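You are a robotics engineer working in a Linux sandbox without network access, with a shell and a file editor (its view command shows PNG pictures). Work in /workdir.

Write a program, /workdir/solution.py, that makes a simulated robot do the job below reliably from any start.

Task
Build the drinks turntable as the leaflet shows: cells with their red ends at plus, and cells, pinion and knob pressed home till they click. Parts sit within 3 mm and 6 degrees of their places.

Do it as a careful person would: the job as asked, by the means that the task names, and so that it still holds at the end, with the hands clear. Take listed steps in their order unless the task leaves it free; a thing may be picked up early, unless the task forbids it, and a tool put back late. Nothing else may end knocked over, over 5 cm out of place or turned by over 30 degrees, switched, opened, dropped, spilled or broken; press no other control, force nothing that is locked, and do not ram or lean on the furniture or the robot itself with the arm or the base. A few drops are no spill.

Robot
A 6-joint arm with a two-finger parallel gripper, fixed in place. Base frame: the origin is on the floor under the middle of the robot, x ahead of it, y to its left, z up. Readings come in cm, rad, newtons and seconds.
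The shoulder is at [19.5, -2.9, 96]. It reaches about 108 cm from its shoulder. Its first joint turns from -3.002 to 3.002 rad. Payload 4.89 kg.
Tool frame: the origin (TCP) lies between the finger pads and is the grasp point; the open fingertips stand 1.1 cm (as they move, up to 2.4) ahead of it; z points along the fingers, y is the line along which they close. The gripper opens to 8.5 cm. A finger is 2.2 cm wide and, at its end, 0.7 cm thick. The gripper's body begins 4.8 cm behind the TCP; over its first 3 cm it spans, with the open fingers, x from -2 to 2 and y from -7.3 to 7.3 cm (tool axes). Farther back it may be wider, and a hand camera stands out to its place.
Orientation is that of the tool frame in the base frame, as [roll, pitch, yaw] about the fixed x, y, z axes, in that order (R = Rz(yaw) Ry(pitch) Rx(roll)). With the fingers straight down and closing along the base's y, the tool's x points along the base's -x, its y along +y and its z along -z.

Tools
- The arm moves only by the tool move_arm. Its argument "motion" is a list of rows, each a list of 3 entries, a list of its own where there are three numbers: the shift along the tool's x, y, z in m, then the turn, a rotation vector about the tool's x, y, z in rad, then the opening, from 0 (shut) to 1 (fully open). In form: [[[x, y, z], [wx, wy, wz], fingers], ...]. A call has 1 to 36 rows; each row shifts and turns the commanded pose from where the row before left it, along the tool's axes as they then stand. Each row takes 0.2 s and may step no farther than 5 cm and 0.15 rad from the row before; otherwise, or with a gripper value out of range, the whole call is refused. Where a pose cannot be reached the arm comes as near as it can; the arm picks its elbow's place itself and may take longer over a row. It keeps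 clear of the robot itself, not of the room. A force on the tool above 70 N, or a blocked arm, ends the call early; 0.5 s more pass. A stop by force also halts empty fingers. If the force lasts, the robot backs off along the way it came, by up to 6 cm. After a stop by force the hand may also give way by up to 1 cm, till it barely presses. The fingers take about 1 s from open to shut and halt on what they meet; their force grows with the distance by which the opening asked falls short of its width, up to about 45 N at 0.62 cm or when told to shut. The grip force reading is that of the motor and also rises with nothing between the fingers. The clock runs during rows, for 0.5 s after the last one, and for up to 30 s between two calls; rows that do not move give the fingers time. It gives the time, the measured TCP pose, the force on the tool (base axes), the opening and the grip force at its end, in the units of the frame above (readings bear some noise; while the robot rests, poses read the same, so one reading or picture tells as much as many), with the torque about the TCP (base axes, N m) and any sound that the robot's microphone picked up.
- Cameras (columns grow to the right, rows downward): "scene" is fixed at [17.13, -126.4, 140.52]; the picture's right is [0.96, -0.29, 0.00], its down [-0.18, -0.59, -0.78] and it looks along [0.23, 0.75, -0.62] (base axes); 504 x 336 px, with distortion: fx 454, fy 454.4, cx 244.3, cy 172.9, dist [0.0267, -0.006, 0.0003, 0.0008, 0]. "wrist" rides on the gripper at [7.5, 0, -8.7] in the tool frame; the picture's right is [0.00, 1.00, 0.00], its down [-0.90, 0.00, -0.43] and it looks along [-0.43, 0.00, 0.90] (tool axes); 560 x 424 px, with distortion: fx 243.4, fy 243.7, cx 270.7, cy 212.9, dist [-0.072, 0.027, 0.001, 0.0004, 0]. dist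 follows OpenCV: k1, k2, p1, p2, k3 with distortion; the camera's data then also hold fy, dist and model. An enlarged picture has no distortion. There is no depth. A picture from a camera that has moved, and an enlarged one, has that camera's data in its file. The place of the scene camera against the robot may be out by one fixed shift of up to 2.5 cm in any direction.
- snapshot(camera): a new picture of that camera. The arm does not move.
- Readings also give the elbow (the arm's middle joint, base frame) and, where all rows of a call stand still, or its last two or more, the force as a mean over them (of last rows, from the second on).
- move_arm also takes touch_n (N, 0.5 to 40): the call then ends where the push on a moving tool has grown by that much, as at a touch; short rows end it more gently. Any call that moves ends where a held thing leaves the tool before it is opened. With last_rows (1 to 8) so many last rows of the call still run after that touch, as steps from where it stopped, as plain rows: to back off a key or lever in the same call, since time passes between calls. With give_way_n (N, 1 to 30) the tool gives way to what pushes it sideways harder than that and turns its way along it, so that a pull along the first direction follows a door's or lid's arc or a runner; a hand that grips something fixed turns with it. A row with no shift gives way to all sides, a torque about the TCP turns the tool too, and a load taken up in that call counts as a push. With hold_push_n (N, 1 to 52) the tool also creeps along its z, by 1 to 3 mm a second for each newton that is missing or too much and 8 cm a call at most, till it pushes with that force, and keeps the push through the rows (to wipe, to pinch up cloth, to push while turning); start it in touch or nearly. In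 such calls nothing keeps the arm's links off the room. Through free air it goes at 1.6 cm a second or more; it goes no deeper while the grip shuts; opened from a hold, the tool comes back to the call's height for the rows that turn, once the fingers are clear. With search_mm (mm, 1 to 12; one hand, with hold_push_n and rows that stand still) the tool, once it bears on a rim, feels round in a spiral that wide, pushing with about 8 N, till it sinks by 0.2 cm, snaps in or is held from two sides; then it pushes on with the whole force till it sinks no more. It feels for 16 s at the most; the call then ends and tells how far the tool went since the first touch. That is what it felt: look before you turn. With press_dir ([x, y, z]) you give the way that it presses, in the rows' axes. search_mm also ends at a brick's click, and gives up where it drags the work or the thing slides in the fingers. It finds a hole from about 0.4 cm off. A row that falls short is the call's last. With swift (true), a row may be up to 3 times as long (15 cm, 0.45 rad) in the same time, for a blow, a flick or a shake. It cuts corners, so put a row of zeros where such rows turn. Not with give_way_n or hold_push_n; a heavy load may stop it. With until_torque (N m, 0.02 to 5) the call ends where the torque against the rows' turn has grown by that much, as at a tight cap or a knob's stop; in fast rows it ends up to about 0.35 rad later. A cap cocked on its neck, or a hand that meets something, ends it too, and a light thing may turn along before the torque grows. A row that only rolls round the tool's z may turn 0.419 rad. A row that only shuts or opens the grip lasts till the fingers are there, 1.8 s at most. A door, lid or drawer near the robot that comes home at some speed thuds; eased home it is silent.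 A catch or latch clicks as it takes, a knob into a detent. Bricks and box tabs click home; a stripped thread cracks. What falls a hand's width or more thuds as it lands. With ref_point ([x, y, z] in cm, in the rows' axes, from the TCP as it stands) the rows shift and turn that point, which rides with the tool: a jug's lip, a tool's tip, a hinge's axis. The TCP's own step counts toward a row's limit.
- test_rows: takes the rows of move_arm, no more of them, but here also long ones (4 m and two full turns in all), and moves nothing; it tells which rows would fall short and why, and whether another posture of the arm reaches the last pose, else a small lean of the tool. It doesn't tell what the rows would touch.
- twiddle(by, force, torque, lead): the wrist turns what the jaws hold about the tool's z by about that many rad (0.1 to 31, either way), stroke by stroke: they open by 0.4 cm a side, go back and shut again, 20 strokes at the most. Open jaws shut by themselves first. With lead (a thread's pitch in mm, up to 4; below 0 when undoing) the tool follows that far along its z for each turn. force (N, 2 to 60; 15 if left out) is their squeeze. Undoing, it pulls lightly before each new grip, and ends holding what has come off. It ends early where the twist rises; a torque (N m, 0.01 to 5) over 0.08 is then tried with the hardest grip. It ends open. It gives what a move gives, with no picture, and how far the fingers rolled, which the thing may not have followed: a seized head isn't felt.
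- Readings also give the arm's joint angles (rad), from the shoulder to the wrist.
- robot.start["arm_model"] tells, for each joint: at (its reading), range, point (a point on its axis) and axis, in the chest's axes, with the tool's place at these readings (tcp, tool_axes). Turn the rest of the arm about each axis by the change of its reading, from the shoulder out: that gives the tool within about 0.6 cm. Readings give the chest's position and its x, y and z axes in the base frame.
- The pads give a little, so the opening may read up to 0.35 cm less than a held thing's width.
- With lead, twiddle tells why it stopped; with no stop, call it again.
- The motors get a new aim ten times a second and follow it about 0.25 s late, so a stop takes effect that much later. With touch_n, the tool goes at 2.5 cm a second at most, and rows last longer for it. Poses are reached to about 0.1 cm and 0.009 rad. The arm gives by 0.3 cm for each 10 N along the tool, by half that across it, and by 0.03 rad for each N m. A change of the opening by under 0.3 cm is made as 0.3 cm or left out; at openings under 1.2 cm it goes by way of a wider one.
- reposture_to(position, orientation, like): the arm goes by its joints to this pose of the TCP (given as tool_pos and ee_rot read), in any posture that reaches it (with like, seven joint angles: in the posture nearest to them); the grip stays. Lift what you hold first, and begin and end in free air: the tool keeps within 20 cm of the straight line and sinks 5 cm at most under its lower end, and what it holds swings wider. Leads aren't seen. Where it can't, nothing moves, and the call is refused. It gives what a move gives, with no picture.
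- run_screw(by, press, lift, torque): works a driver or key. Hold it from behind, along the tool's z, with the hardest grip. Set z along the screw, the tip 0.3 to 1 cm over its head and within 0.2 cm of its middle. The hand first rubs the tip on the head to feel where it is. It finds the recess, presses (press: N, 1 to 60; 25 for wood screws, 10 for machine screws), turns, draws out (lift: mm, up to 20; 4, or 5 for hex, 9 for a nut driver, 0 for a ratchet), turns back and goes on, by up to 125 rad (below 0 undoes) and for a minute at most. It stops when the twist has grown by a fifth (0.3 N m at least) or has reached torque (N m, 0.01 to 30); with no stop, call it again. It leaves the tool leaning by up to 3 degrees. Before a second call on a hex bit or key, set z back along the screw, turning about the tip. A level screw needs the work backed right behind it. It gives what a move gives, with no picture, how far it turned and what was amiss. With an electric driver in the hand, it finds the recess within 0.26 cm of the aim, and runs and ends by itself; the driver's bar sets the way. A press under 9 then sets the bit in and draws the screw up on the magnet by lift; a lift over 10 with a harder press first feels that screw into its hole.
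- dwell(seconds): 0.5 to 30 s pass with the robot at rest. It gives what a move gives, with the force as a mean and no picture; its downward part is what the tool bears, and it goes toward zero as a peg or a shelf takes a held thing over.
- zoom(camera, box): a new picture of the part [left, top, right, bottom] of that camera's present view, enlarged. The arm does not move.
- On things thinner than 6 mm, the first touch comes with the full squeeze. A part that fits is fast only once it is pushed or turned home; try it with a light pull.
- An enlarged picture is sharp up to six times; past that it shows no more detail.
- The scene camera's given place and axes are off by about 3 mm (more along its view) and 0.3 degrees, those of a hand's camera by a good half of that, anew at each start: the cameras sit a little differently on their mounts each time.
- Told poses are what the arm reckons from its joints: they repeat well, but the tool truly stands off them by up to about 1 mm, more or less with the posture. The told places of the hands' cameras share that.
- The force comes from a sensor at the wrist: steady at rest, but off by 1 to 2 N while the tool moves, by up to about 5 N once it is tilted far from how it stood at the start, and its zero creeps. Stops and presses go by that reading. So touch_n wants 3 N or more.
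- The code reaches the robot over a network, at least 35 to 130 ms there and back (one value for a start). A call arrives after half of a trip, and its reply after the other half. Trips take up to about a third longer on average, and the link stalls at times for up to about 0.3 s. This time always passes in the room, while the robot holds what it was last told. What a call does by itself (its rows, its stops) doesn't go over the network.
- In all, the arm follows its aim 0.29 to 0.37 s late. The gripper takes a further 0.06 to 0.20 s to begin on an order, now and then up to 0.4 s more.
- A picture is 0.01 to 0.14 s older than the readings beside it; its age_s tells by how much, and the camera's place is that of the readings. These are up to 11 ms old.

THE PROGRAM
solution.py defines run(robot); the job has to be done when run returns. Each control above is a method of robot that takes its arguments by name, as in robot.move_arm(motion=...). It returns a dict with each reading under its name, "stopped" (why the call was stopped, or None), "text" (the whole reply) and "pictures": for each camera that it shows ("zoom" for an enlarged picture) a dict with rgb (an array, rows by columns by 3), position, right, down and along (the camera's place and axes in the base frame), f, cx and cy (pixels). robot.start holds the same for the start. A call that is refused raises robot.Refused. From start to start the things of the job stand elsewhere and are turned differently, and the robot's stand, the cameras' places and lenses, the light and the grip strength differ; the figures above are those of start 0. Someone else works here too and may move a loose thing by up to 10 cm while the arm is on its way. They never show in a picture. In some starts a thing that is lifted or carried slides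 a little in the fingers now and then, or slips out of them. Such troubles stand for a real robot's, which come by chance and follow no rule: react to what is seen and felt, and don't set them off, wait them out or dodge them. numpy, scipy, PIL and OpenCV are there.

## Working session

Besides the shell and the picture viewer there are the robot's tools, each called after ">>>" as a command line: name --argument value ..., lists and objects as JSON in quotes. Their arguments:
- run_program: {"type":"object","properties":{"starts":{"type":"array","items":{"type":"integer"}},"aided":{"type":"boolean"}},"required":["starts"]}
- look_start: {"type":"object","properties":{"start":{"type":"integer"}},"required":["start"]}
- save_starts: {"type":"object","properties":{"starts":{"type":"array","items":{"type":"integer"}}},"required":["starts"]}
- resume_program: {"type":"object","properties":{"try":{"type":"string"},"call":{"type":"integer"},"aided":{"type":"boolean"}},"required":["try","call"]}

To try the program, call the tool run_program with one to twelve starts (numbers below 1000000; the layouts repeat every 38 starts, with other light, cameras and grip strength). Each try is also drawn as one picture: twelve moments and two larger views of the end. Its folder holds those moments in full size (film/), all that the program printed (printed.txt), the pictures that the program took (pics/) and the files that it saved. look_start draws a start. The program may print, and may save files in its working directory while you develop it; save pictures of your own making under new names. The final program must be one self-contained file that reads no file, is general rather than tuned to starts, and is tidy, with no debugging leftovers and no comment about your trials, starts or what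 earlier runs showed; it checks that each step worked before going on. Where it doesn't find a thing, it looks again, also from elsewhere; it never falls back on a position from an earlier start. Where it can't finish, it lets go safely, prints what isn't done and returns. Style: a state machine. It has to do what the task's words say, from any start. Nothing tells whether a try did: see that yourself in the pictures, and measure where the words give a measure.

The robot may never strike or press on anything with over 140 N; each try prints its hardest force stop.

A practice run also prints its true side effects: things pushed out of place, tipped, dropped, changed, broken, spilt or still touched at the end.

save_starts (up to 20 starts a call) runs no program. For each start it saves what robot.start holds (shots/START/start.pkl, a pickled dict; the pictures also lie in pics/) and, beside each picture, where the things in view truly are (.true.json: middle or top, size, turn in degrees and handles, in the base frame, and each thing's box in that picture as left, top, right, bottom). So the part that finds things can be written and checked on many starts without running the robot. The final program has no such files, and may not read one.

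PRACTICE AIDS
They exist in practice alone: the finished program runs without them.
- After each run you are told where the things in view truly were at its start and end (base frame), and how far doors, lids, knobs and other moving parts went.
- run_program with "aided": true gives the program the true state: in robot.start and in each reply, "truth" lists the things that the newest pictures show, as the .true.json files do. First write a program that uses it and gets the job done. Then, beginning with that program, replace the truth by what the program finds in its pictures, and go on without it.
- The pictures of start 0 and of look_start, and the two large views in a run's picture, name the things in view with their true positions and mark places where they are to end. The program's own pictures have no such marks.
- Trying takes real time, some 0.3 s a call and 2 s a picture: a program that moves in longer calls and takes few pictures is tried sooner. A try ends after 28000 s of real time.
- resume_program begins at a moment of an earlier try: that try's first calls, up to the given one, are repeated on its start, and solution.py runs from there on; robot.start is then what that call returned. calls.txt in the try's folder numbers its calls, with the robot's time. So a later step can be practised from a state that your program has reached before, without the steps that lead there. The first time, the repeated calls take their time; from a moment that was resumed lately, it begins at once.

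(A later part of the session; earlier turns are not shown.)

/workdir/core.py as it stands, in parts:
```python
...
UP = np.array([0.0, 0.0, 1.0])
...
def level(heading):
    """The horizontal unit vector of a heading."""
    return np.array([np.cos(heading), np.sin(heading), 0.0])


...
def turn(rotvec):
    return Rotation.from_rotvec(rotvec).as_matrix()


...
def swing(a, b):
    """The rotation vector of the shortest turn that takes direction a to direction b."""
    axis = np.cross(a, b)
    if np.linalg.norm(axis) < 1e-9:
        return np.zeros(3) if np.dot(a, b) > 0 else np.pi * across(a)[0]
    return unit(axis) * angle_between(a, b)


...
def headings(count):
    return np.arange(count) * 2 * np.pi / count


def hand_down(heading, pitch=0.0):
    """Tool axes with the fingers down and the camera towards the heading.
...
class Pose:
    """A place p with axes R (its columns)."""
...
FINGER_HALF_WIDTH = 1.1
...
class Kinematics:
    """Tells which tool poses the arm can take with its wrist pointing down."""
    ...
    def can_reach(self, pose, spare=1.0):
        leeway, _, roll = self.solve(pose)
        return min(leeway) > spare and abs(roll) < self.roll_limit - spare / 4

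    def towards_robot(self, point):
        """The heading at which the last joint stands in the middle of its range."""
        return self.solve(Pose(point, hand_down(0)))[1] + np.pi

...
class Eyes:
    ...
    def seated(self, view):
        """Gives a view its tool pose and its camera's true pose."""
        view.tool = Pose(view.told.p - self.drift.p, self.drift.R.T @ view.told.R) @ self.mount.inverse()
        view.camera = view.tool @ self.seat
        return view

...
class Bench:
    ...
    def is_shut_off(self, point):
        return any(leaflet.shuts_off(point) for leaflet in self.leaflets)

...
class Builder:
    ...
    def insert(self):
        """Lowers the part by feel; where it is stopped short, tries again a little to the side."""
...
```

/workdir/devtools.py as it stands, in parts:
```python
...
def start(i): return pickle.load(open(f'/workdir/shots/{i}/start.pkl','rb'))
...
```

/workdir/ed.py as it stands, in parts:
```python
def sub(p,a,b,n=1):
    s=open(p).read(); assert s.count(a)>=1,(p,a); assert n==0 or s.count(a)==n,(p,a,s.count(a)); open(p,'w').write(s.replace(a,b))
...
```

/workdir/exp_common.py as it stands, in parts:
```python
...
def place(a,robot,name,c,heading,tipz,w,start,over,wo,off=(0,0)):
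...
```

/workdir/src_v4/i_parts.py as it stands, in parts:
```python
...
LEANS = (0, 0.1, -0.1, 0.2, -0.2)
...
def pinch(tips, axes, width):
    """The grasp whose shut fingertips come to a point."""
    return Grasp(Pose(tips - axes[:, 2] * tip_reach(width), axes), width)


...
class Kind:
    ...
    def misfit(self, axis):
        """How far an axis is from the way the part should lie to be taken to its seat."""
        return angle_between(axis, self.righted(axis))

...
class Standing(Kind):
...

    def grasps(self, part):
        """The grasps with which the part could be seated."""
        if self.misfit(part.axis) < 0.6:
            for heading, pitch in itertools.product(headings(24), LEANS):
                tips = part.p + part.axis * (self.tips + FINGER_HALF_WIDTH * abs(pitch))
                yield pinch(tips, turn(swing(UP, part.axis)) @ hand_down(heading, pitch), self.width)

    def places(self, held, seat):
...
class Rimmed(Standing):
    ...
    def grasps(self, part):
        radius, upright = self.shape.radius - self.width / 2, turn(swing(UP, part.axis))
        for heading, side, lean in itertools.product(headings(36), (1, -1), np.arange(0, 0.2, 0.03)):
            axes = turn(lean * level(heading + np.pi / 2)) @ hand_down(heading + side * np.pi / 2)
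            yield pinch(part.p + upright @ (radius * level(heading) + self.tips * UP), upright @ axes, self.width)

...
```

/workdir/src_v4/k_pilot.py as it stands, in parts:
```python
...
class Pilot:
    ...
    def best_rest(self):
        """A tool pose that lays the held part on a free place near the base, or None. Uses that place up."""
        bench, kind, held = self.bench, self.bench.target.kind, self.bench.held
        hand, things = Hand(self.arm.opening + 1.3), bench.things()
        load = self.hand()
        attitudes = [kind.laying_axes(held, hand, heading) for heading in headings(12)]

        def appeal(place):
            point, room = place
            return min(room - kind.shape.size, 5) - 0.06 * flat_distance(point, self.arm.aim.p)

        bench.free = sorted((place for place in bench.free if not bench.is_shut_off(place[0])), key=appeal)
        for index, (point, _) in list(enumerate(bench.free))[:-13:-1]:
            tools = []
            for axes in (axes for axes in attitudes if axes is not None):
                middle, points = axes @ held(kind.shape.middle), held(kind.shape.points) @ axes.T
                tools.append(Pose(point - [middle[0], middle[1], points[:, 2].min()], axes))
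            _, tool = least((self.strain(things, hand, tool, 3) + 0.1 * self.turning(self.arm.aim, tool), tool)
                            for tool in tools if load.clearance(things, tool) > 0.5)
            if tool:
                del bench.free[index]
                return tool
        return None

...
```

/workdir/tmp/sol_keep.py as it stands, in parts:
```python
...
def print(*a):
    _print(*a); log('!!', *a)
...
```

```bash
cd /workdir && cat summ.py | head -30; ls runs | wc -l; for d in runs/0[123]*; do f=$d/printed.txt; [ -f $f ] && { n=$(grep -v "injected\|is built" $f | sort | uniq -c | sort -rn | head -3 | sed 's/^ *//' | cut -c1-60 | tr '\n' '|'); [ -n "$n" ] && echo "$(basename $d) $n"; }; done | cut -c1-220
```

```text
import sys,glob,re,numpy as np
num=lambda s:np.array([float(x) for x in re.findall(r'-?\d+\.?\d*(?:e[-+]\d+)?',s)])
for d in sorted(glob.glob(f'runs/{sys.argv[1]}_start*'),key=lambda d:int(d.split('start')[1])):
    try: L=open(d+'/log.txt').read().splitlines()
    except OSError: print('==',d,'no log'); continue
    out=[]; kind=''
    for l in L:
        w=l.split()
        if len(w)<2: continue
        if w[1]=='identify': kind=w[2]
        if '!!' in l and 'is built' not in l: out.append(l.strip())
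        if w[1]=='in':
            br=re.findall(r'\[(.*?)\]',l); p,a,was=map(num,br[:3]); sup=float(w[-2])
            if np.linalg.norm(p-was)>(0.55 if kind=='platter' else 0.25) or sup<0.62 or sorted(abs(a))[1]>(0.11 if kind=='platter' else 0.12): out.append(f'{w[0]} {kind} hand d={(p-was).round(2)} ax={a} sup={sup}')
        if w[1]=='seated':
            m=re.search(r'miss (\S+) tilt (\S+) (\S+)',l)
            if float(m[1])>0.22 or float(m[2])>3.5 or float(m[3])<0.78: out.append(l.strip())
        if w[1]=='confirm' and (float(w[-2])<0.76 or np.abs(num(re.findall(r'\[(.*?)\]',l)[0])).max()>0.17): out.append(kind+' '+l.strip())
        if w[1]=='hover':
            m=re.findall(r'\] (\d\.\d+)',l)
            if float(m[-1])<0.68 or float(m[0])<0.6: out.append(kind+' '+l.strip())
        if w[1]=='grasp' and float(w[2])>2.6: out.append(kind+' '+l.strip())
        if w[1]=='calibrated' and float(w[-1])>0.6: out.append(l.strip())
        if w[1] in('pressed','set'): out.append(l.strip())
        if w[1]=='marks' and float(w[2])<0.75: out.append(l.strip())
        if w[1]=='slanted' and float(w[-1])<0.4: out.append(l.strip())
    print('==',d.split('/')[1], L[-1].strip()[:70])
    for o in out[:int(sys.argv[2]) if len(sys.argv)>2 else 14]: print('   ',o[:150])
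92
010_start0 1 rough [ 53.42 -58.76  76.8 ] -86.7 0.9|1 calib [ 0.026 -0.166 -0.137] [0.0018 0.0011 0.002 ] [ 53.4|1 base [ 53.659 -58.297  76.75 ] -86.51 0.97 116 mount [ 7.5|
010_start17 1 rough [66.28 56.99 76.8 ] -2.4 0.8214285714285714|1 calib [ 0.155  0.134 -0.198] [ 0.0002 -0.001  -0.002 ] [66|1 base [66.439 57.132 76.654] -1.94 0.99 116 mount [ 7.533 -|
010_start6 1 rough [ 53.7  -73.27  76.8 ] -88.9 0.8857142857142857|1 calib [0.197 0.018 0.018] [0.     0.0018 0.0011] [ 54.017 |1 base [ 54.202 -73.389  76.794] -89.61 1.0 116 mount [ 7.55|
011_start0 1 far read-aim [-0.02 -0.04  0.03] readcam-aim [-0.04 -0.01 |1 far read-aim [-0.01  0.01  0.  ] readcam-aim [-0.03  0.02 |1 far read-aim [ 0.04 -0.    0.03] readcam-aim [0.01 0.01 0.|
012_start0 1 rough [ 53.42 -58.75  76.8 ] -86.6 0.9|1 calib [ 7.513 -0.01  -8.686] [-0.077  0.008 -0.001] [ 0.00|1 base [ 53.657 -58.297  76.749] -86.56 0.98 116|
013_start0 1 rough [ 53.42 -58.75  76.8 ] -86.6 0.9|1 relax 71.7 [53.91, -64.59, 80.34] [ 0.001 -0.005 -0.001] [|1 relax 165.2 [53.59, -58.59, 80.36] [ 0.004 -0.001  0.005] |
014_start0 1 rough [ 53.42 -58.75  76.8 ] -86.6 0.9|1 relax 74.8 [58.21, -58.24, 79.83] [-0.01  -0.002 -0.005] [|1 relax 445.4 [48.77, -63.93, 80.53] [-0.008 -0.003  0.004] |
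015_start0 1 rough [ 53.43 -58.75  76.8 ] -86.6 0.9|1 relax 82.0 [58.23, -58.24, 79.86] [-0.005 -0.003  0.005] [|1 relax 603.0 [41.5, -59.27, 79.89] [ 0.    -0.004 -0.003] [|
016_start0 1 touch 2.00 37.2 [44.39, -74.79, 78.42] [0. 0. 0.] [-0.6, 0|1 touch 2.00 117.9 [44.03, -74.59, 78.42] [0. 0. 0.] [-0.3, |1 touch 1.99 79.3 [44.23, -74.87, 78.41] [0. 0. 0.] [0.0, 0.|
018_start0 1 {'stopped': None, 'text': 'every row is in reach', 'every |1 94 83.3 would fall short: row 5 (row 5: joint 3 at its end|1 93 82.3 would fall short: row 5 (row 5: joint 3 at its end|
019_start0 2 platter, find part: the part is not where it was looked fo|
020_start17 1 cell, grasp: the part no longer lies where it was seen|
020_start6 4 cell, grasp: there is no room or reach to take the part an|1 Not fitted: cell, cell, brass pinion, blue gear, large gea|
020_start7 2 platter, carry: the part does not show in the fingers as i|1 Not fitted: knob|
020_start9 1 platter, carry: the part does not show in the fingers as i|
021_start7 1 Traceback (most recent call last):|1 <run_path>.Setback: the way leads out of the arm's reach|1   File "solution.py", line 295, in nudge|
022_start10 1 knob, insert: the part stops 1.0 cm above its seat|
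022_start13 2 cell, grasp: there is no room or reach to take the part an|
022_start14 3 cell, find part: the part is not where it was looked for|1 cell, carry: stopped in row 8: the held thing left the too|1 Not fitted: cell, brass pinion, blue gear, large gear, rol|
022_start5 1 blue gear, grasp: the part no longer lies where it was see|
022_start8 1 brass pinion, grasp: the part no longer lies where it was |
023_start13 1 cell: the base is not where it was|1 cell: it is not in its seat|
023_start6 1 cell: it has to be laid down anew|
024_start16 5 pinion: it no longer lies where it was seen|3 pinion: it has to be laid down anew|2 pinion: the fingers met something on their way down|
024_start18 1 cell: it has to be laid down anew|
024_start21 5 cell: it is not where it was looked for|1 knob: it no longer lies where it was seen|
024_start22 2 pinion: it is not where it was looked for|
024_start24 8 cell: there is no room or reach to take it|7 cell: it is not where it was looked for|1 solution.py:1330: RuntimeWarning: invalid value encountere|
024_start25 1 roller: it has left its seat|1 cell: it no longer lies where it was seen|
024_start26 15 cell: the arm fell short of its aim|1 Not fitted: cell, cell, pinion, blue gear, large gear, rol|
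025_start16 5 cell: there is no room or reach to take it|5 cell: it is not where it was looked for|
025_start21 1 large gear: it no longer lies where it was seen|
025_start22 4 cell: the arm fell short of its aim|4 cell: stopped in row 1: the force on the tool passed its l|2 cell: stopped in row 11: the force on the tool passed its |
025_start24 13 cell: there is no room or reach to take it|12 cell: it is not where it was looked for|1 Not fitted: cell, pinion, blue gear, large gear, roller, r|
025_start27 5 cell: there is no room or reach to take it|5 cell: it is not where it was looked for|1 pinion: stopped in row 7: the held thing left the tool; th|
025_start28 1 large gear: stopped in row 9: the held thing left the tool|
025_start34 1 pinion: it no longer lies where it was seen|
026_start29 1 pinion: stopped in row 5: the held thing left the tool; th|1 pinion: it has to be laid down anew|
026_start32 2 cell: it has to be laid down anew|1 cell: it no longer lies where it was seen|
026_start35 28 large gear: the arm fell short of its aim|1 Not fitted: large gear, roller, roller, roller, roller, pl|
026_start36 1 cell: it no longer lies where it was seen|
026_start37 23 platter: it is not where it was looked for|1 platter: stopped in row 2: the held thing left the tool; t|1 platter: it is not in its seat|
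026_start60 1 large gear: it no longer lies where it was seen|
026_start62 13 cell: there is no room or reach to take it|12 cell: it is not where it was looked for|1 Not fitted: cell, pinion, blue gear, large gear, roller, r|
027_start35 1 wrist_torque: [-0.05, -0.08, -0.01]|1 tool_pos: [23.61, 34.09, 108.96]|1 time_s: 298.5|
028_start35 1 2.0 [(90, 22, 37, [-0.16, 1.63], 31, "e robot's body"), (1|1 1.6 [(90, 27, 32, [-0.32, 1.17], 26, "e robot's body"), (1|1 1.2 [(90, 28, 31, [-0.35, 0.75], 26, "e robot's body"), (1|
029_start35 1 large gear: it is not where it was looked for|
029_start37 2 pinion: it no longer lies where it was seen|1 pinion: it is not where it was looked for|1 pinion: it has to be laid down anew|
029_start62 1 cell: it has to be laid down anew|
030_start37 1 [ 39.33 -85.85  79.91] [ 39.46850518 -64.04831725  85.3567|1 Traceback (most recent call last):|1 <run_path>.Setback: it has slipped out of the fingers|
031_start38 18 large gear: it is not where it was looked for|5 large gear: there is no room or reach to take it|1 large gear: it is not in its seat|
031_start39 23 roller: it is not where it was looked for|1 roller: it is not in its seat|1 Not fitted: roller, platter, knob|
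031_start40 15 roller: there is no room or reach to take it|12 roller: it is not where it was looked for|1 roller: it is not in its seat|
031_start41 23 roller: it is not where it was looked for|1 roller: it is not in its seat|1 blue gear: it is not in its seat|
031_start42 1 pinion: it is not where it was looked for|1 pinion: it is not in its seat|1 pinion: it has to be laid down anew|
031_start43 2 platter: it is not where it was looked for|1 platter: it is not in its seat|1 platter: it has to be laid down anew|
032_start44 12 pinion: there is no room or reach to take it|11 pinion: it is not where it was looked for|1 pinion: it has to be laid down anew|
032_start47 25 roller: it is not where it was looked for|1 blue gear: it has to be laid down anew|1 Not fitted: roller, platter, knob|
032_start48 24 roller: it is not where it was looked for|1 Not fitted: roller, platter, knob|
032_start49 2 knob: it has to be laid down anew|1 pinion: it no longer lies where it was seen|
```

```bash
cd /workdir && cat > /tmp/e1.py <<'E'
import sys; sys.path.insert(0,'/workdir')
from ed import *
sub('src/i_parts.py','''    def grasps(self, part):
        """The grasps with which the part could be seated."""
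        if self.misfit(part.axis) < 0.6:
            for heading, pitch in itertools.product(headings(24), LEANS):
                tips = part.p + part.axis * (self.tips + FINGER_HALF_WIDTH * abs(pitch))
                yield pinch(tips, turn(swing(UP, part.axis)) @ hand_down(heading, pitch), self.width)
''','''    def grasps(self, part, pitches=LEANS):
        """The grasps with which the part could be seated."""
        if self.misfit(part.axis) < 0.6:
            for heading, pitch in itertools.product(headings(24), pitches):
                tips = part.p + part.axis * (self.tips + FINGER_HALF_WIDTH * abs(pitch))
                yield pinch(tips, turn(swing(UP, part.axis)) @ hand_down(heading, pitch), self.width)

    def rough_grasps(self, part):
        return itertools.chain(self.grasps(part, (0.3, -0.3, 0.45, -0.45)), super().rough_grasps(part))
''')
sub('src/k_pilot.py','''        bench.free = sorted((place for place in bench.free if not bench.is_shut_off(place[0])), key=appeal)
''','''        def is_handy(place):
            upright = Pose(place[0] + 4 * UP, hand_down(self.kinematics.towards_robot(place[0])))
            return self.kinematics.can_reach(upright, 3) and not bench.is_shut_off(place[0])

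        bench.free = sorted(filter(is_handy, bench.free), key=appeal)
''')
E
python3 /tmp/e1.py && sh mk.sh && cat > t_tmp.py <<'E'
from devtools import *
s=start(0); k=Kinematics(s)
ok=[r for r in np.arange(20,110) if k.can_reach(Pose(np.r_[k.origin[:2]+r*level(-1.0)[:2],78],hand_down(k.towards_robot(np.r_[k.origin[:2]+r*level(-1.0)[:2],78]))),3)]
print(ok[0],ok[-1])
E
python3 t_tmp.py; awk 'length>120{print FILENAME": "FNR": "length}' src/*.py | head -40
```

```text
38 89
src/b_arm.py: 160: 121
src/k_pilot.py: 81: 123
src/l_lookout.py: 100: 142
src/l_lookout.py: 140: 134
src/l_lookout.py: 149: 218
src/l_lookout.py: 163: 157
src/l_lookout.py: 168: 130
src/l_lookout.py: 192: 134
src/l_lookout.py: 211: 173
src/l_lookout.py: 250: 243
```

>>> run_program --starts '[50,51,52,53,54,55,56,57,58,59,61,63]'

```text
start 50: the program ran to its end; ended at 758 s after 558 calls; force stops 0; side effects: none; picture: runs/033_start50/film.png
truly, at the start (base frame, cm): turntable base middle [70.9, 14.4, 76.4], turned 133.0 degrees; large gear middle [39.5, 18.7, 75.2], turned -33.0 degrees; blue gear middle [49.1, 13.0, 75.0], turned 106.0 degrees; orange roller middle [56.8, 20.1, 75.5], turned -128.0 degrees; orange roller middle [60.2, 24.4, 75.5], turned 52.0 degrees; orange roller middle [63.7, 28.9, 75.5], turned -128.0 degrees; orange roller middle [67.1, 33.4, 75.5], turned -128.0 degrees; turntable platter middle [90.3, -2.4, 75.6], turned -102.0 degrees; brass pinion middle [66.8, -2.7, 75.0], turned -3.0 degrees; speed knob middle [73.3, -10.8, 75.0], turned 10.0 degrees; battery cell middle [51.9, 28.4, 75.4], turned -65.0 degrees; battery cell middle [59.5, 39.0, 75.2], turned -126.0 degrees
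truly, at the end (base frame, cm): turntable base middle [70.9, 14.4, 76.4], turned 133.0 degrees; turntable platter middle [69.1, 12.7, 79.4], turned -102.0 degrees; speed knob middle [77.8, 20.8, 77.8], turned 56.0 degrees; leaflet middle [94.5, 28.1, 87.3], turned -44.0 degrees; parts board middle [58.8, 29.2, 74.3], turned -38.0 degrees
truly, parts that move: carton inner wall turns from 90 (shut) to 0 (open) degrees: 0 at the start, 0 to 0 on the way, 0 at the end; carton wall top turns from 90 (shut) to 0 (open) degrees: 0 at the start, 0 to 0 on the way, 0 at the end; carton front wall turns from 90 (shut) to 0 (open) degrees: -0 at the start, -0 to -0 on the way, -0 at the end; carton left front ear turns from 90 (shut) to 0 (open) degrees: 0 at the start, 0 to 0 on the way, 0 at the end; carton right front ear turns from 90 (shut) to 0 (open) degrees: 0 at the start, 0 to 0 on the way, 0 at the end
pinion: it no longer lies where it was seen
The turntable is built.

start 51: the program ran to its end; ended at 734 s after 541 calls; force stops 0; side effects: none; picture: runs/033_start51/film.png
truly, at the start (base frame, cm): turntable base middle [48.9, -54.5, 76.4], turned -90.0 degrees; large gear middle [30.4, -35.4, 75.2], turned -26.0 degrees; blue gear middle [32.6, -58.0, 75.0], turned -163.0 degrees; orange roller middle [42.2, -39.0, 75.5], turned -180.0 degrees; orange roller middle [47.6, -39.0, 75.5], turned 0.0 degrees; orange roller middle [53.4, -39.0, 75.5], turned -180.0 degrees; orange roller middle [59.0, -39.0, 75.5], turned -180.0 degrees; turntable platter middle [53.6, -81.2, 75.6], turned -16.0 degrees; brass pinion middle [29.9, -45.6, 75.0], turned 87.0 degrees; speed knob middle [38.6, -68.4, 75.0], turned 18.0 degrees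; battery cell middle [43.0, -43.4, 74.7], turned 2.0 degrees; battery cell middle [51.3, -25.7, 74.7], turned 46.0 degrees
truly, at the end (base frame, cm): turntable base middle [48.9, -54.5, 76.4], turned -90.0 degrees; turntable platter middle [51.6, -54.6, 79.4], turned -16.0 degrees; speed knob middle [39.5, -54.5, 77.8], turned 79.0 degrees; parts board middle [50.6, -35.0, 74.3], turned -90.0 degrees; leaflet middle [76.6, -65.7, 87.3], turned -90.0 degrees
truly, parts that move: carton inner wall turns from 90 (shut) to 0 (open) degrees: 0 at the start, 0 to 0 on the way, 0 at the end; carton wall top turns from 90 (shut) to 0 (open) degrees: 0 at the start, 0 to 0 on the way, 0 at the end; carton front wall turns from 90 (shut) to 0 (open) degrees: -0 at the start, -0 to -0 on the way, -0 at the end; carton left front ear turns from 90 (shut) to 0 (open) degrees: 0 at the start, 0 to 0 on the way, 0 at the end; carton right front ear turns from 90 (shut) to 0 (open) degrees: 0 at the start, 0 to 0 on the way, 0 at the end
The turntable is built.

start 52: the program ran to its end; ended at 851 s after 605 calls; force stops 0; side effects: none; picture: runs/033_start52/film.png
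truly, at the start (base frame, cm): turntable base middle [50.3, -61.8, 76.4], turned -100.0 degrees; large gear middle [35.4, -39.8, 75.2], turned 108.0 degrees; blue gear middle [34.2, -64.2, 75.0], turned -178.0 degrees; orange roller middle [44.3, -44.4, 75.5], turned 178.0 degrees; orange roller middle [49.7, -44.5, 75.5], turned -2.0 degrees; orange roller middle [55.5, -44.7, 75.5], turned 178.0 degrees; orange roller middle [61.1, -44.8, 75.5], turned 178.0 degrees; turntable platter middle [39.3, -86.3, 75.6], turned 12.0 degrees; brass pinion middle [33.9, -49.2, 75.0], turned -13.0 degrees; speed knob middle [29.2, -70.9, 75.0], turned 34.0 degrees; battery cell middle [50.8, -40.1, 75.2], turned -11.0 degrees; battery cell middle [67.9, -33.2, 74.7], turned 13.0 degrees
truly, at the end (base frame, cm): turntable base middle [57.9, -49.2, 76.4], turned -110.0 degrees; turntable platter middle [60.3, -50.1, 79.4], turned 10.0 degrees; speed knob middle [49.1, -46.0, 77.8], turned 79.0 degrees; parts board middle [53.8, -35.4, 74.3], turned -82.0 degrees; leaflet middle [78.4, -64.8, 87.3], turned -92.0 degrees
truly, parts that move: carton inner wall turns from 90 (shut) to 0 (open) degrees: 0 at the start, 0 to 0 on the way, 0 at the end; carton wall top turns from 90 (shut) to 0 (open) degrees: 0 at the start, 0 to 0 on the way, 0 at the end; carton front wall turns from 90 (shut) to 0 (open) degrees: -0 at the start, -0 to -0 on the way, -0 at the end; carton right front ear turns from 90 (shut) to 0 (open) degrees: 0 at the start, 0 to 0 on the way, 0 at the end; carton left front ear turns from 90 (shut) to 0 (open) degrees: 0 at the start, 0 to 0 on the way, 0 at the end
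platter: it does not show in the fingers as it should
platter: it is not in its seat
The turntable is built.

start 53: the program ran to its end; ended at 703 s after 539 calls; force stops 0; side effects: none; picture: runs/033_start53/film.png
truly, at the start (base frame, cm): turntable base middle [46.8, -53.1, 76.4], turned -91.0 degrees; large gear middle [30.3, -35.0, 75.2], turned 162.0 degrees; blue gear middle [31.9, -42.8, 75.0], turned -89.0 degrees; orange roller middle [41.0, -37.7, 75.5], turned 178.0 degrees; orange roller middle [46.4, -37.9, 75.5], turned -2.0 degrees; orange roller middle [52.2, -38.1, 75.5], turned 178.0 degrees; orange roller middle [57.8, -38.2, 75.5], turned 178.0 degrees; turntable platter middle [49.8, -79.6, 75.6], turned -2.0 degrees; brass pinion middle [30.7, -51.4, 75.0], turned 122.0 degrees; speed knob middle [35.8, -68.8, 75.0], turned -136.0 degrees; battery cell middle [42.5, -27.0, 75.2], turned 81.0 degrees; battery cell middle [49.8, -28.8, 75.2], turned -77.0 degrees
truly, at the end (base frame, cm): turntable base middle [46.8, -53.1, 76.4], turned -91.0 degrees; turntable platter middle [49.3, -53.1, 79.4], turned -2.0 degrees; speed knob middle [37.4, -52.9, 77.8], turned -77.0 degrees; parts board middle [49.4, -34.0, 74.3], turned -92.0 degrees; leaflet middle [75.3, -48.4, 87.3], turned -90.0 degrees
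truly, parts that move: carton inner wall turns from 90 (shut) to 0 (open) degrees: 0 at the start, 0 to 0 on the way, 0 at the end; carton wall top turns from 90 (shut) to 0 (open) degrees: 0 at the start, 0 to 0 on the way, 0 at the end; carton front wall turns from 90 (shut) to 0 (open) degrees: -0 at the start, -0 to -0 on the way, -0 at the end; carton left front ear turns from 90 (shut) to 0 (open) degrees: 0 at the start, 0 to 0 on the way, 0 at the end; carton right front ear turns from 90 (shut) to 0 (open) degrees: 0 at the start, 0 to 0 on the way, 0 at the end
The turntable is built.

start 54: the program ran to its end; ended at 773 s after 556 calls; force stops 0; side effects: none; picture: runs/033_start54/film.png
truly, at the start (base frame, cm): turntable base middle [43.6, -63.1, 76.4], turned -97.0 degrees; large gear middle [27.1, -57.9, 75.2], turned -81.0 degrees; blue gear middle [26.2, -34.7, 75.0], turned -174.0 degrees; orange roller middle [32.9, -43.0, 75.5], turned 166.0 degrees; orange roller middle [38.2, -44.3, 75.5], turned -14.0 degrees; orange roller middle [43.7, -45.7, 75.5], turned 166.0 degrees; orange roller middle [49.2, -47.0, 75.5], turned 166.0 degrees; turntable platter middle [47.7, -85.8, 75.6], turned 5.0 degrees; brass pinion middle [23.2, -48.0, 75.0], turned 17.0 degrees; speed knob middle [31.1, -81.4, 75.0], turned 160.0 degrees; battery cell middle [37.6, -33.9, 75.2], turned -164.0 degrees; battery cell middle [68.3, -39.4, 74.7], turned -28.0 degrees; parts board middle [41.9, -41.1, 74.3], turned -104.0 degrees; carton inner wall middle [36.5, -22.9, 74.1], turned to 0.0 degrees (shut 90.0, open 0.0); carton wall top middle [36.5, -20.7, 74.1], turned to 0.0 degrees (shut 90.0, open 0.0); carton front wall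 middle [36.5, -18.5, 74.1], turned to -0.0 degrees (shut 90.0, open 0.0)
truly, at the end (base frame, cm): turntable base middle [43.6, -63.1, 76.4], turned -97.0 degrees; turntable platter middle [46.2, -63.4, 79.4], turned 5.0 degrees; speed knob middle [34.3, -61.9, 77.8], turned -155.0 degrees; parts board middle [42.0, -41.1, 74.3], turned -104.0 degrees; leaflet middle [73.6, -72.9, 87.3], turned -78.0 degrees
truly, parts that move: carton inner wall turns from 90 (shut) to 0 (open) degrees: 0 at the start, 0 to 0 on the way, 0 at the end; carton wall top turns from 90 (shut) to 0 (open) degrees: 0 at the start, 0 to 0 on the way, 0 at the end; carton front wall turns from 90 (shut) to 0 (open) degrees: -0 at the start, -0 to -0 on the way, -0 at the end; carton right front ear turns from 90 (shut) to 0 (open) degrees: 0 at the start, 0 to 0 on the way, 0 at the end; carton left front ear turns from 90 (shut) to 0 (open) degrees: 0 at the start, 0 to 0 on the way, 0 at the end
The turntable is built.

start 55: the program ran to its end; ended at 784 s after 574 calls; force stops 0; side effects: none; picture: runs/033_start55/film.png
truly, at the start (base frame, cm): turntable base middle [66.2, 54.6, 76.4], turned -2.0 degrees; large gear middle [34.7, 37.8, 75.2], turned 59.0 degrees; blue gear middle [64.3, 37.4, 75.0], turned -8.0 degrees; orange roller middle [51.5, 46.8, 75.5], turned -92.0 degrees; orange roller middle [51.7, 52.3, 75.5], turned 88.0 degrees; orange roller middle [51.9, 58.0, 75.5], turned -92.0 degrees; orange roller middle [52.1, 63.6, 75.5], turned -92.0 degrees; turntable platter middle [92.2, 50.1, 75.6], turned -64.0 degrees; brass pinion middle [58.4, 36.3, 75.0], turned 113.0 degrees; speed knob middle [78.4, 34.5, 75.0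], turned 10.0 degrees; battery cell middle [37.8, 48.6, 74.7], turned 110.0 degrees; battery cell middle [41.4, 73.9, 74.7], turned 133.0 degrees; carton back wall middle [4.8, 46.5, 74.1], turned to -0.0 degrees (shut 90.0, open 0.0); carton middle [14.2, 46.5, 74.1], turned 90.0 degrees; carton left back ear middle [4.9, 36.5, 74.1], turned to 0.0 degrees (shut 90.0, open 0.0); carton left side middle [14.2, 36.4, 74.1], turned to 0.0 degrees (shut 90.0, open 0.0)
truly, at the end (base frame, cm): turntable base middle [66.2, 54.6, 76.4], turned -2.0 degrees; turntable platter middle [66.3, 57.2, 79.4], turned -76.0 degrees; speed knob middle [65.9, 45.2, 77.8], turned 70.0 degrees; parts board middle [47.8, 55.3, 74.3], turned -2.0 degrees; leaflet middle [72.1, 79.8, 87.3], turned 1.0 degrees
truly, parts that move: carton back wall turns from 90 (shut) to 0 (open) degrees: -0 at the start, -0 to -0 on the way, -0 at the end; carton left back ear turns from 90 (shut) to 0 (open) degrees: 0 at the start, 0 to 0 on the way, 0 at the end; carton left side turns from 90 (shut) to 0 (open) degrees: 0 at the start, 0 to 0 on the way, 0 at the end; carton inner wall turns from 90 (shut) to 0 (open) degrees: 0 at the start, 0 to 0 on the way, 0 at the end; carton wall top turns from 90 (shut) to 0 (open) degrees: 0 at the start, 0 to 0 on the way, 0 at the end; carton front wall turns from 90 (shut) to 0 (open) degrees: -0 at the start, -0 to -0 on the way, -0 at the end; carton left front ear turns from 90 (shut) to 0 (open) degrees: 0 at the start, 0 to 0 on the way, 0 at the end; carton right front ear turns from 90 (shut) to 0 (open) degrees: 0 at the start, 0 to 0 on the way, 0 at the end
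The turntable is built.

start 56: the program ran to its end; ended at 752 s after 532 calls; force stops 0; side effects: none; picture: runs/033_start56/film.png
truly, at the start (base frame, cm): turntable base middle [43.4, -69.8, 76.4], turned -99.0 degrees; large gear middle [29.3, -50.4, 75.2], turned 75.0 degrees; blue gear middle [23.3, -56.0, 75.0], turned -26.0 degrees; orange roller middle [37.2, -54.0, 75.5], turned 180.0 degrees; orange roller middle [42.6, -54.0, 75.5], turned 0.0 degrees; orange roller middle [48.4, -54.0, 75.5], turned 180.0 degrees; orange roller middle [54.0, -54.0, 75.5], turned 180.0 degrees; turntable platter middle [47.3, -94.7, 75.6], turned 68.0 degrees; brass pinion middle [23.7, -60.9, 75.0], turned -170.0 degrees; speed knob middle [27.1, -74.1, 75.0], turned 105.0 degrees; battery cell middle [44.6, -44.3, 75.2], turned -72.0 degrees; battery cell middle [64.2, -49.3, 74.7], turned 149.0 degrees; carton left front ear middle [26.5, -28.6, 74.1], turned to 0.0 degrees (shut 90.0, open 0.0); carton inner wall middle [36.5, -32.9, 74.1], turned to 0.0 degrees (shut 90.0, open 0.0); carton wall top middle [36.5, -30.7, 74.1], turned to 0.0 degrees (shut 90.0, open 0.0); carton front wall middle [36.5, -28.5, 74.1], turned to -0.0 degrees (shut 90.0, open 0.0)
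truly, at the end (base frame, cm): turntable base middle [43.4, -69.8, 76.4], turned -99.0 degrees; turntable platter middle [46.0, -70.3, 79.4], turned 98.0 degrees; speed knob middle [34.2, -68.4, 77.8], turned 150.0 degrees; parts board middle [45.5, -50.0, 74.3], turned -90.0 degrees; leaflet middle [71.2, -75.1, 87.3], turned -90.0 degrees
truly, parts that move: carton left front ear turns from 90 (shut) to 0 (open) degrees: 0 at the start, 0 to 0 on the way, 0 at the end; carton inner wall turns from 90 (shut) to 0 (open) degrees: 0 at the start, 0 to 0 on the way, 0 at the end; carton wall top turns from 90 (shut) to 0 (open) degrees: 0 at the start, 0 to 0 on the way, 0 at the end; carton front wall turns from 90 (shut) to 0 (open) degrees: -0 at the start, -0 to -0 on the way, -0 at the end; carton right front ear turns from 90 (shut) to 0 (open) degrees: 0 at the start, 0 to 0 on the way, 0 at the end
The turntable is built.

start 57: the program ran to its end; ended at 718 s after 560 calls; force stops 0; side effects: none; picture: runs/033_start57/film.png
truly, at the start (base frame, cm): turntable base middle [45.4, -63.3, 76.4], turned -92.0 degrees; large gear middle [27.3, -51.5, 75.2], turned -175.0 degrees; blue gear middle [31.2, -80.7, 75.0], turned 90.0 degrees; orange roller middle [34.4, -47.5, 75.5], turned -178.0 degrees; orange roller middle [39.8, -47.3, 75.5], turned 2.0 degrees; orange roller middle [45.5, -47.1, 75.5], turned -178.0 degrees; orange roller middle [51.1, -46.9, 75.5], turned -178.0 degrees; turntable platter middle [46.9, -91.7, 75.6], turned 81.0 degrees; brass pinion middle [28.6, -59.2, 75.0], turned 60.0 degrees; speed knob middle [30.7, -76.0, 75.0], turned -33.0 degrees; battery cell middle [27.2, -44.3, 74.7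], turned -55.0 degrees; battery cell middle [45.3, -41.8, 75.3], turned -167.0 degrees
truly, at the end (base frame, cm): turntable base middle [45.4, -63.3, 76.4], turned -92.0 degrees; turntable platter middle [48.0, -63.5, 79.4], turned 70.0 degrees; speed knob middle [36.0, -62.9, 77.8], turned 27.0 degrees; parts board middle [42.5, -43.2, 74.3], turned -88.0 degrees; leaflet middle [71.9, -68.9, 87.3], turned -90.0 degrees
truly, parts that move: carton inner wall turns from 90 (shut) to 0 (open) degrees: 0 at the start, 0 to 0 on the way, 0 at the end; carton wall top turns from 90 (shut) to 0 (open) degrees: 0 at the start, 0 to 0 on the way, 0 at the end; carton right front ear turns from 90 (shut) to 0 (open) degrees: 0 at the start, 0 to 0 on the way, 0 at the end; carton front wall turns from 90 (shut) to 0 (open) degrees: -0 at the start, -0 to -0 on the way, -0 at the end; carton left front ear turns from 90 (shut) to 0 (open) degrees: 0 at the start, 0 to 0 on the way, 0 at the end
The turntable is built.

start 58: the program ran to its end; ended at 734 s after 573 calls; force stops 0; side effects: none; picture: runs/033_start58/film.png
truly, at the start (base frame, cm): turntable base middle [57.5, -58.7, 76.4], turned -88.0 degrees; large gear middle [35.2, -36.2, 75.2], turned 164.0 degrees; blue gear middle [36.6, -54.4, 75.0], turned -72.0 degrees; orange roller middle [45.8, -42.5, 75.5], turned 178.0 degrees; orange roller middle [51.3, -42.7, 75.5], turned -2.0 degrees; orange roller middle [57.0, -42.9, 75.5], turned 178.0 degrees; orange roller middle [62.6, -43.0, 75.5], turned 178.0 degrees; turntable platter middle [57.3, -81.8, 75.6], turned -176.0 degrees; brass pinion middle [37.0, -62.0, 75.0], turned 21.0 degrees; speed knob middle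 [39.5, -68.4, 75.0], turned -138.0 degrees; battery cell middle [44.9, -36.5, 75.2], turned -17.0 degrees; battery cell middle [62.9, -39.0, 75.2], turned 0.0 degrees; parts board middle [54.3, -38.8, 74.3], turned -92.0 degrees; carton inner wall middle [46.5, -22.9, 74.1], turned to 0.0 degrees (shut 90.0, open 0.0); carton wall top middle [46.5, -20.7, 74.1], turned to 0.0 degrees (shut 90.0, open 0.0); carton left front ear middle [36.5, -18.6, 74.1], turned to 0.0 degrees (shut 90.0, open 0.0)
truly, at the end (base frame, cm): turntable base middle [57.5, -58.7, 76.4], turned -88.0 degrees; turntable platter middle [60.1, -58.7, 79.4], turned 178.0 degrees; speed knob middle [48.1, -58.9, 77.8], turned -93.0 degrees; leaflet middle [81.8, -62.6, 87.3], turned -91.0 degrees; parts board middle [54.3, -38.8, 74.3], turned -92.0 degrees
truly, parts that move: carton inner wall turns from 90 (shut) to 0 (open) degrees: 0 at the start, 0 to 0 on the way, 0 at the end; carton wall top turns from 90 (shut) to 0 (open) degrees: 0 at the start, 0 to 0 on the way, 0 at the end; carton left front ear turns from 90 (shut) to 0 (open) degrees: 0 at the start, 0 to 0 on the way, 0 at the end; carton front wall turns from 90 (shut) to 0 (open) degrees: -0 at the start, -0 to -0 on the way, -0 at the end; carton right front ear turns from 90 (shut) to 0 (open) degrees: 0 at the start, 0 to 0 on the way, 0 at the end
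pinion: it no longer lies where it was seen
The turntable is built.

start 59: the program ran to its end; ended at 736 s after 559 calls; force stops 0; side effects: none; picture: runs/033_start59/film.png
truly, at the start (base frame, cm): turntable base middle [45.0, 65.0, 76.4], turned 9.0 degrees; large gear middle [27.4, 44.3, 75.2], turned 169.0 degrees; blue gear middle [66.5, 44.5, 75.0], turned 112.0 degrees; orange roller middle [30.3, 52.5, 75.5], turned -90.0 degrees; orange roller middle [30.3, 58.0, 75.5], turned 90.0 degrees; orange roller middle [30.2, 63.7, 75.5], turned -90.0 degrees; orange roller middle [30.2, 69.3, 75.5], turned -90.0 degrees; turntable platter middle [71.3, 59.9, 75.6], turned -92.0 degrees; brass pinion middle [39.0, 43.7, 75.0], turned -104.0 degrees; speed knob middle [49.6, 46.8, 75.0], turned 118.0 degrees; battery cell middle [21.3, 55.3, 75.4], turned 121.0 degrees; battery cell middle [18.5, 60.2, 75.1], turned -166.0 degrees; parts board middle [26.2, 60.8, 74.3], turned 0.0 degrees; carton inner wall middle [8.0, 56.5, 74.1], turned to 0.0 degrees (shut 90.0, open 0.0); carton left front ear middle [3.6, 46.5, 74.1], turned to 0.0 degrees (shut 90.0, open 0.0); carton wall top middle [5.8, 56.5, 74.1], turned to 0.0 degrees (shut 90.0, open 0.0)
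truly, at the end (base frame, cm): turntable base middle [45.0, 65.0, 76.4], turned 9.0 degrees; turntable platter middle [44.7, 67.6, 79.4], turned -90.0 degrees; speed knob middle [46.4, 55.7, 77.8], turned 178.0 degrees; parts board middle [26.2, 60.9, 74.3], turned 0.0 degrees; leaflet middle [54.7, 94.6, 87.3], turned 10.0 degrees
truly, parts that move: carton inner wall turns from 90 (shut) to 0 (open) degrees: 0 at the start, 0 to 0 on the way, -0 at the end; carton left front ear turns from 90 (shut) to 0 (open) degrees: 0 at the start, 0 to 0 on the way, 0 at the end; carton wall top turns from 90 (shut) to 0 (open) degrees: 0 at the start, 0 to 0 on the way, -0 at the end; carton front wall turns from 90 (shut) to 0 (open) degrees: -0 at the start, -0 to -0 on the way, -0 at the end; carton right front ear turns from 90 (shut) to 0 (open) degrees: 0 at the start, 0 to 0 on the way, -0 at the end
The turntable is built.

start 61: the program ran to its end; ended at 747 s after 584 calls; force stops 0; side effects: none; picture: runs/033_start61/film.png
truly, at the start (base frame, cm): turntable base middle [59.8, 55.5, 76.4], turned -1.0 degrees; large gear middle [41.6, 36.5, 75.2], turned 17.0 degrees; blue gear middle [53.4, 36.8, 75.0], turned 66.0 degrees; orange roller middle [42.7, 47.8, 75.5], turned -99.0 degrees; orange roller middle [43.6, 53.1, 75.5], turned 81.0 degrees; orange roller middle [44.6, 58.8, 75.5], turned -99.0 degrees; orange roller middle [45.5, 64.3, 75.5], turned -99.0 degrees; turntable platter middle [81.7, 52.9, 75.6], turned -174.0 degrees; brass pinion middle [47.2, 36.5, 75.0], turned 143.0 degrees; speed knob middle [64.3, 35.1, 75.0], turned 92.0 degrees; battery cell middle [36.6, 59.7, 75.2], turned -6.0 degrees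; battery cell middle [27.9, 69.4, 74.7], turned 97.0 degrees
truly, at the end (base frame, cm): turntable base middle [59.8, 55.5, 76.4], turned -1.0 degrees; turntable platter middle [60.0, 58.0, 79.4], turned -171.0 degrees; speed knob middle [59.7, 46.1, 77.8], turned 150.0 degrees; parts board middle [40.2, 56.6, 74.3], turned -10.0 degrees; leaflet middle [59.5, 84.8, 87.3], turned 9.0 degrees; snow screen middle [100.5, 42.1, 75.1], turned 0.0 degrees; snow drawer middle [100.5, 60.0, 76.6], turned 0.0 degrees
truly, parts that move: carton inner wall turns from 90 (shut) to 0 (open) degrees: 0 at the start, 0 to 0 on the way, 0 at the end; carton wall top turns from 90 (shut) to 0 (open) degrees: 0 at the start, 0 to 0 on the way, 0 at the end; carton front wall turns from 90 (shut) to 0 (open) degrees: -0 at the start, -0 to -0 on the way, -0 at the end; carton left front ear turns from 90 (shut) to 0 (open) degrees: 0 at the start, 0 to 0 on the way, 0 at the end; carton right front ear turns from 90 (shut) to 0 (open) degrees: 0 at the start, 0 to 0 on the way, 0 at the end
The turntable is built.

start 63: the program ran to its end; ended at 735 s after 465 calls; force stops 0; side effects: none; picture: runs/033_start63/film.png
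truly, at the start (base frame, cm): turntable base middle [65.3, 57.4, 76.4], turned -5.0 degrees; large gear middle [38.6, 38.4, 75.2], turned 172.0 degrees; blue gear middle [63.2, 38.8, 75.0], turned -61.0 degrees; orange roller middle [49.3, 45.7, 75.5], turned -91.0 degrees; orange roller middle [49.4, 51.1, 75.5], turned 89.0 degrees; orange roller middle [49.5, 56.9, 75.5], turned -91.0 degrees; orange roller middle [49.6, 62.5, 75.5], turned -91.0 degrees; turntable platter middle [90.7, 52.1, 75.6], turned -115.0 degrees; brass pinion middle [70.8, 42.2, 75.0], turned -99.0 degrees; speed knob middle [80.2, 36.1, 75.0], turned -134.0 degrees; battery cell middle [42.6, 48.6, 75.2], turned -1.0 degrees; battery cell middle [44.0, 62.3, 75.3], turned -130.0 degrees; carton inner wall middle [28.0, 46.5, 74.1], turned to 0.0 degrees (shut 90.0, open 0.0); carton wall top middle [25.8, 46.5, 74.1], turned to 0.0 degrees (shut 90.0, open 0.0); carton front wall middle [23.5, 46.5, 74.1], turned to -0.0 degrees (shut 90.0, open 0.0); carton left front ear middle [23.6, 36.5, 74.1], turned to 0.0 degrees (shut 90.0, open 0.0)
truly, at the end (base frame, cm): turntable base middle [62.0, 52.9, 76.4], turned 2.0 degrees; large gear middle [38.6, 38.4, 75.2], turned 172.0 degrees; blue gear middle [63.2, 38.8, 75.0], turned -61.0 degrees; orange roller middle [49.3, 45.7, 75.5], turned -91.0 degrees; orange roller middle [49.4, 51.1, 75.5], turned 89.0 degrees; orange roller middle [49.5, 56.9, 75.5], turned -91.0 degrees; orange roller middle [49.6, 62.5, 75.5], turned -91.0 degrees; turntable platter middle [90.7, 52.1, 75.6], turned -115.0 degrees; brass pinion middle [67.9, 55.8, 77.8], turned -111.0 degrees; speed knob middle [80.2, 36.1, 75.0], turned -134.0 degrees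; battery cell middle [61.7, 60.2, 77.9], turned 2.0 degrees; battery cell middle [62.1, 50.8, 77.9], turned 2.0 degrees; parts board middle [45.4, 54.1, 74.3], turned -1.0 degrees; carton inner wall middle [28.0, 46.5, 74.1], turned to 0.0 degrees (shut 90.0, open 0.0)
truly, parts that move: carton inner wall turns from 90 (shut) to 0 (open) degrees: 0 at the start, 0 to 0 on the way, 0 at the end; carton wall top turns from 90 (shut) to 0 (open) degrees: 0 at the start, 0 to 0 on the way, 0 at the end; carton front wall turns from 90 (shut) to 0 (open) degrees: -0 at the start, -0 to -0 on the way, -0 at the end; carton left front ear turns from 90 (shut) to 0 (open) degrees: 0 at the start, 0 to 0 on the way, 0 at the end; carton right front ear turns from 90 (shut) to 0 (open) degrees: 0 at the start, 0 to 0 on the way, 0 at the end
blue gear: it no longer lies where it was seen
blue gear: it has slipped out of the fingers
blue gear: it is not in its seat
blue gear: it no longer lies where it was seen
blue gear: there is no room or reach to take it
blue gear: it no longer lies where it was seen
blue gear: it has to be laid down anew
blue gear: it has slipped out of the fingers
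blue gear: it no longer lies where it was seen
blue gear: there is no room or reach to take it
blue gear: the fingers met something on their way down
blue gear: the fingers met something on their way down
blue gear: the fingers met something on their way down
blue gear: the fingers met something on their way down
blue gear: the fingers met something on their way down
blue gear: the fingers met something on their way down
blue gear: the fingers met something on their way down
blue gear: the fingers met something on their way down
blue gear: the fingers met something on their way down
blue gear: the fingers met something on their way down
blue gear: the fingers met something on their way down
blue gear: the fingers met something on their way down
blue gear: the fingers met something on their way down
blue gear: it no longer lies where it was seen
blue gear: the fingers met something on their way down
Not fitted: blue gear, large gear, roller, roller, roller, roller, platter, knob
```

```bash
cd /workdir && n=$(grep -n "identify platter" runs/033_start52/log.txt | head -1 | cut -d: -f1); tail -n +$n runs/033_start52/log.txt | grep -v "seated [crpbl][eoila][llnur]" | cut -c1-200 | head -60
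```

```text
 633.3 identify platter [ 39.2 -86.3  75.6] 0.73 1 [ 39.39 -86.32  74.03] 0.88 452
 633.3 state INSPECT
 637.0 marks 1.0 116 [-0.01 -0.    0.  ]
 641.0 slanted [-0.01 -0.01  0.  ] 0.97
 641.0 state GRASP
 641.0 grasp 0.21 (array([ 30.6, -86.3,  78.4]), array([ 0.,  0., -1.]), 1.34)
 651.3 hover [ 39.37 -86.35  74.  ] 0.82 [ 39.39 -86.34  74.  ] [0. 0. 1.] 0.85
 659.4 down True [-0.04 -0.06  0.06]
 661.0 grip 0.29 33.0
 663.2 state CARRY
 663.2 in hand [-0.297  8.733  4.921] [-0.018  0.041 -0.999] was [-0.031  8.772  4.767] 0.82 288
 669.6 state INSERT
 669.6 in hand [-0.611  8.654  4.926] [ 0.271  0.085 -0.959] was [-0.297  8.733  4.921] 0.36 296
 669.6 !! platter: it does not show in the fingers as it should
 669.6 state RECOVER
 673.7 state SET_DOWN
 680.5 set down (array([ 21. , -53.9,  78.6]), array([ 0.04, -0.02, -1.  ]))
 690.3 marks 0.0 0 [0. 0. 0.]
 690.3 state FIND_BASE
 697.2 outline [ 60.5 -50.1  76.8] 0.83
 700.2 outline [ 60.5 -50.   76.8] 0.9
 703.2 marks 1.0 101 [ 0.02 -0.02 -0.02]
 703.2 state CHECK
 708.3 seated platter [-0.22 -0.25  1.52] miss 0.58 tilt 3.5 0.38 409
 708.3 !! platter: it is not in its seat
 708.3 state FIND_PART
 712.6 identify platter [ 29.9 -54.2  75.6] 0.64 1 [ 29.89 -54.24  74.02] 0.91 441
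 712.6 state INSPECT
 717.2 marks 0.99 98 [-0.04  0.05  0.  ]
 721.2 slanted [-0.01 -0.    0.  ] 0.84
 721.2 state GRASP
 721.2 grasp 0.22 (array([ 21.1, -54.2,  78.4]), array([ 0.,  0., -1.]), 1.34)
 733.4 hover [ 29.88 -54.18  73.99] 0.8 [ 29.88 -54.22  73.99] [0. 0. 1.] 0.86
 745.0 down True [ 0.07 -0.    0.04]
 746.8 grip 0.2 32.8
 749.0 state CARRY
 749.0 in hand [-0.01   8.71   4.891] [-0.005  0.042 -0.999] was [0.038 8.66  4.772] 0.76 278
 761.4 state INSERT
 761.4 in hand [7.00e-03 8.72e+00 4.92e+00] [-0.003  0.048 -0.999] was [-0.01   8.71   4.891] 0.82 284
 767.7 entry [0.02 0.04 1.91] [ 0.05 -0.   -1.  ]
 782.1    gap -0.05 [-0.1 -0.6  4.4] 3
 783.3    gap -0.12 [-0.9  0.5  7.7] 3
 784.5 inserted -0.12 False
 787.9 state CHECK
 793.4 seated platter [ 0.07 -0.08  1.03] miss 0.11 tilt 0.1 0.98 428
 793.4 state FIND_PART
 798.0 identify knob [ 29.2 -71.   75. ] 0.81 1 [ 29.33 -70.93  73.85] 0.94 111
 798.0 state GRASP
 798.0 grasp 0.06 (array([ 29.3, -70.9,  77. ]), array([ 0.,  0., -1.]), 3.7)
 801.4 hover [ 29.36 -70.92  73.96] 0.94 [ 29.34 -70.92  73.96] [0. 0. 1.] 0.99
 808.9 down False [ 0.05 -0.04 -0.  ]
 810.9 grip 2.35 37.9
 813.1 state CARRY
 817.9 confirm [-0.015 -0.079  0.   ] 0.96 78
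 817.9 state INSERT
 817.9 in hand [0.04  0.058 3.01 ] [-0.002  0.002 -1.   ] was [ 0.057 -0.042  2.988] 0.78 86
 824.9 entry [ 0.   -0.06  1.27] [ 0.  0. -1.]
 827.4    gap 0.94 [-0.5  0.8  2.6] 3
 828.7    gap 0.70 [-2.2  2.5  1.2] 3
 831.1    gap 0.35 [-2.   2.7  1.2] 3
```

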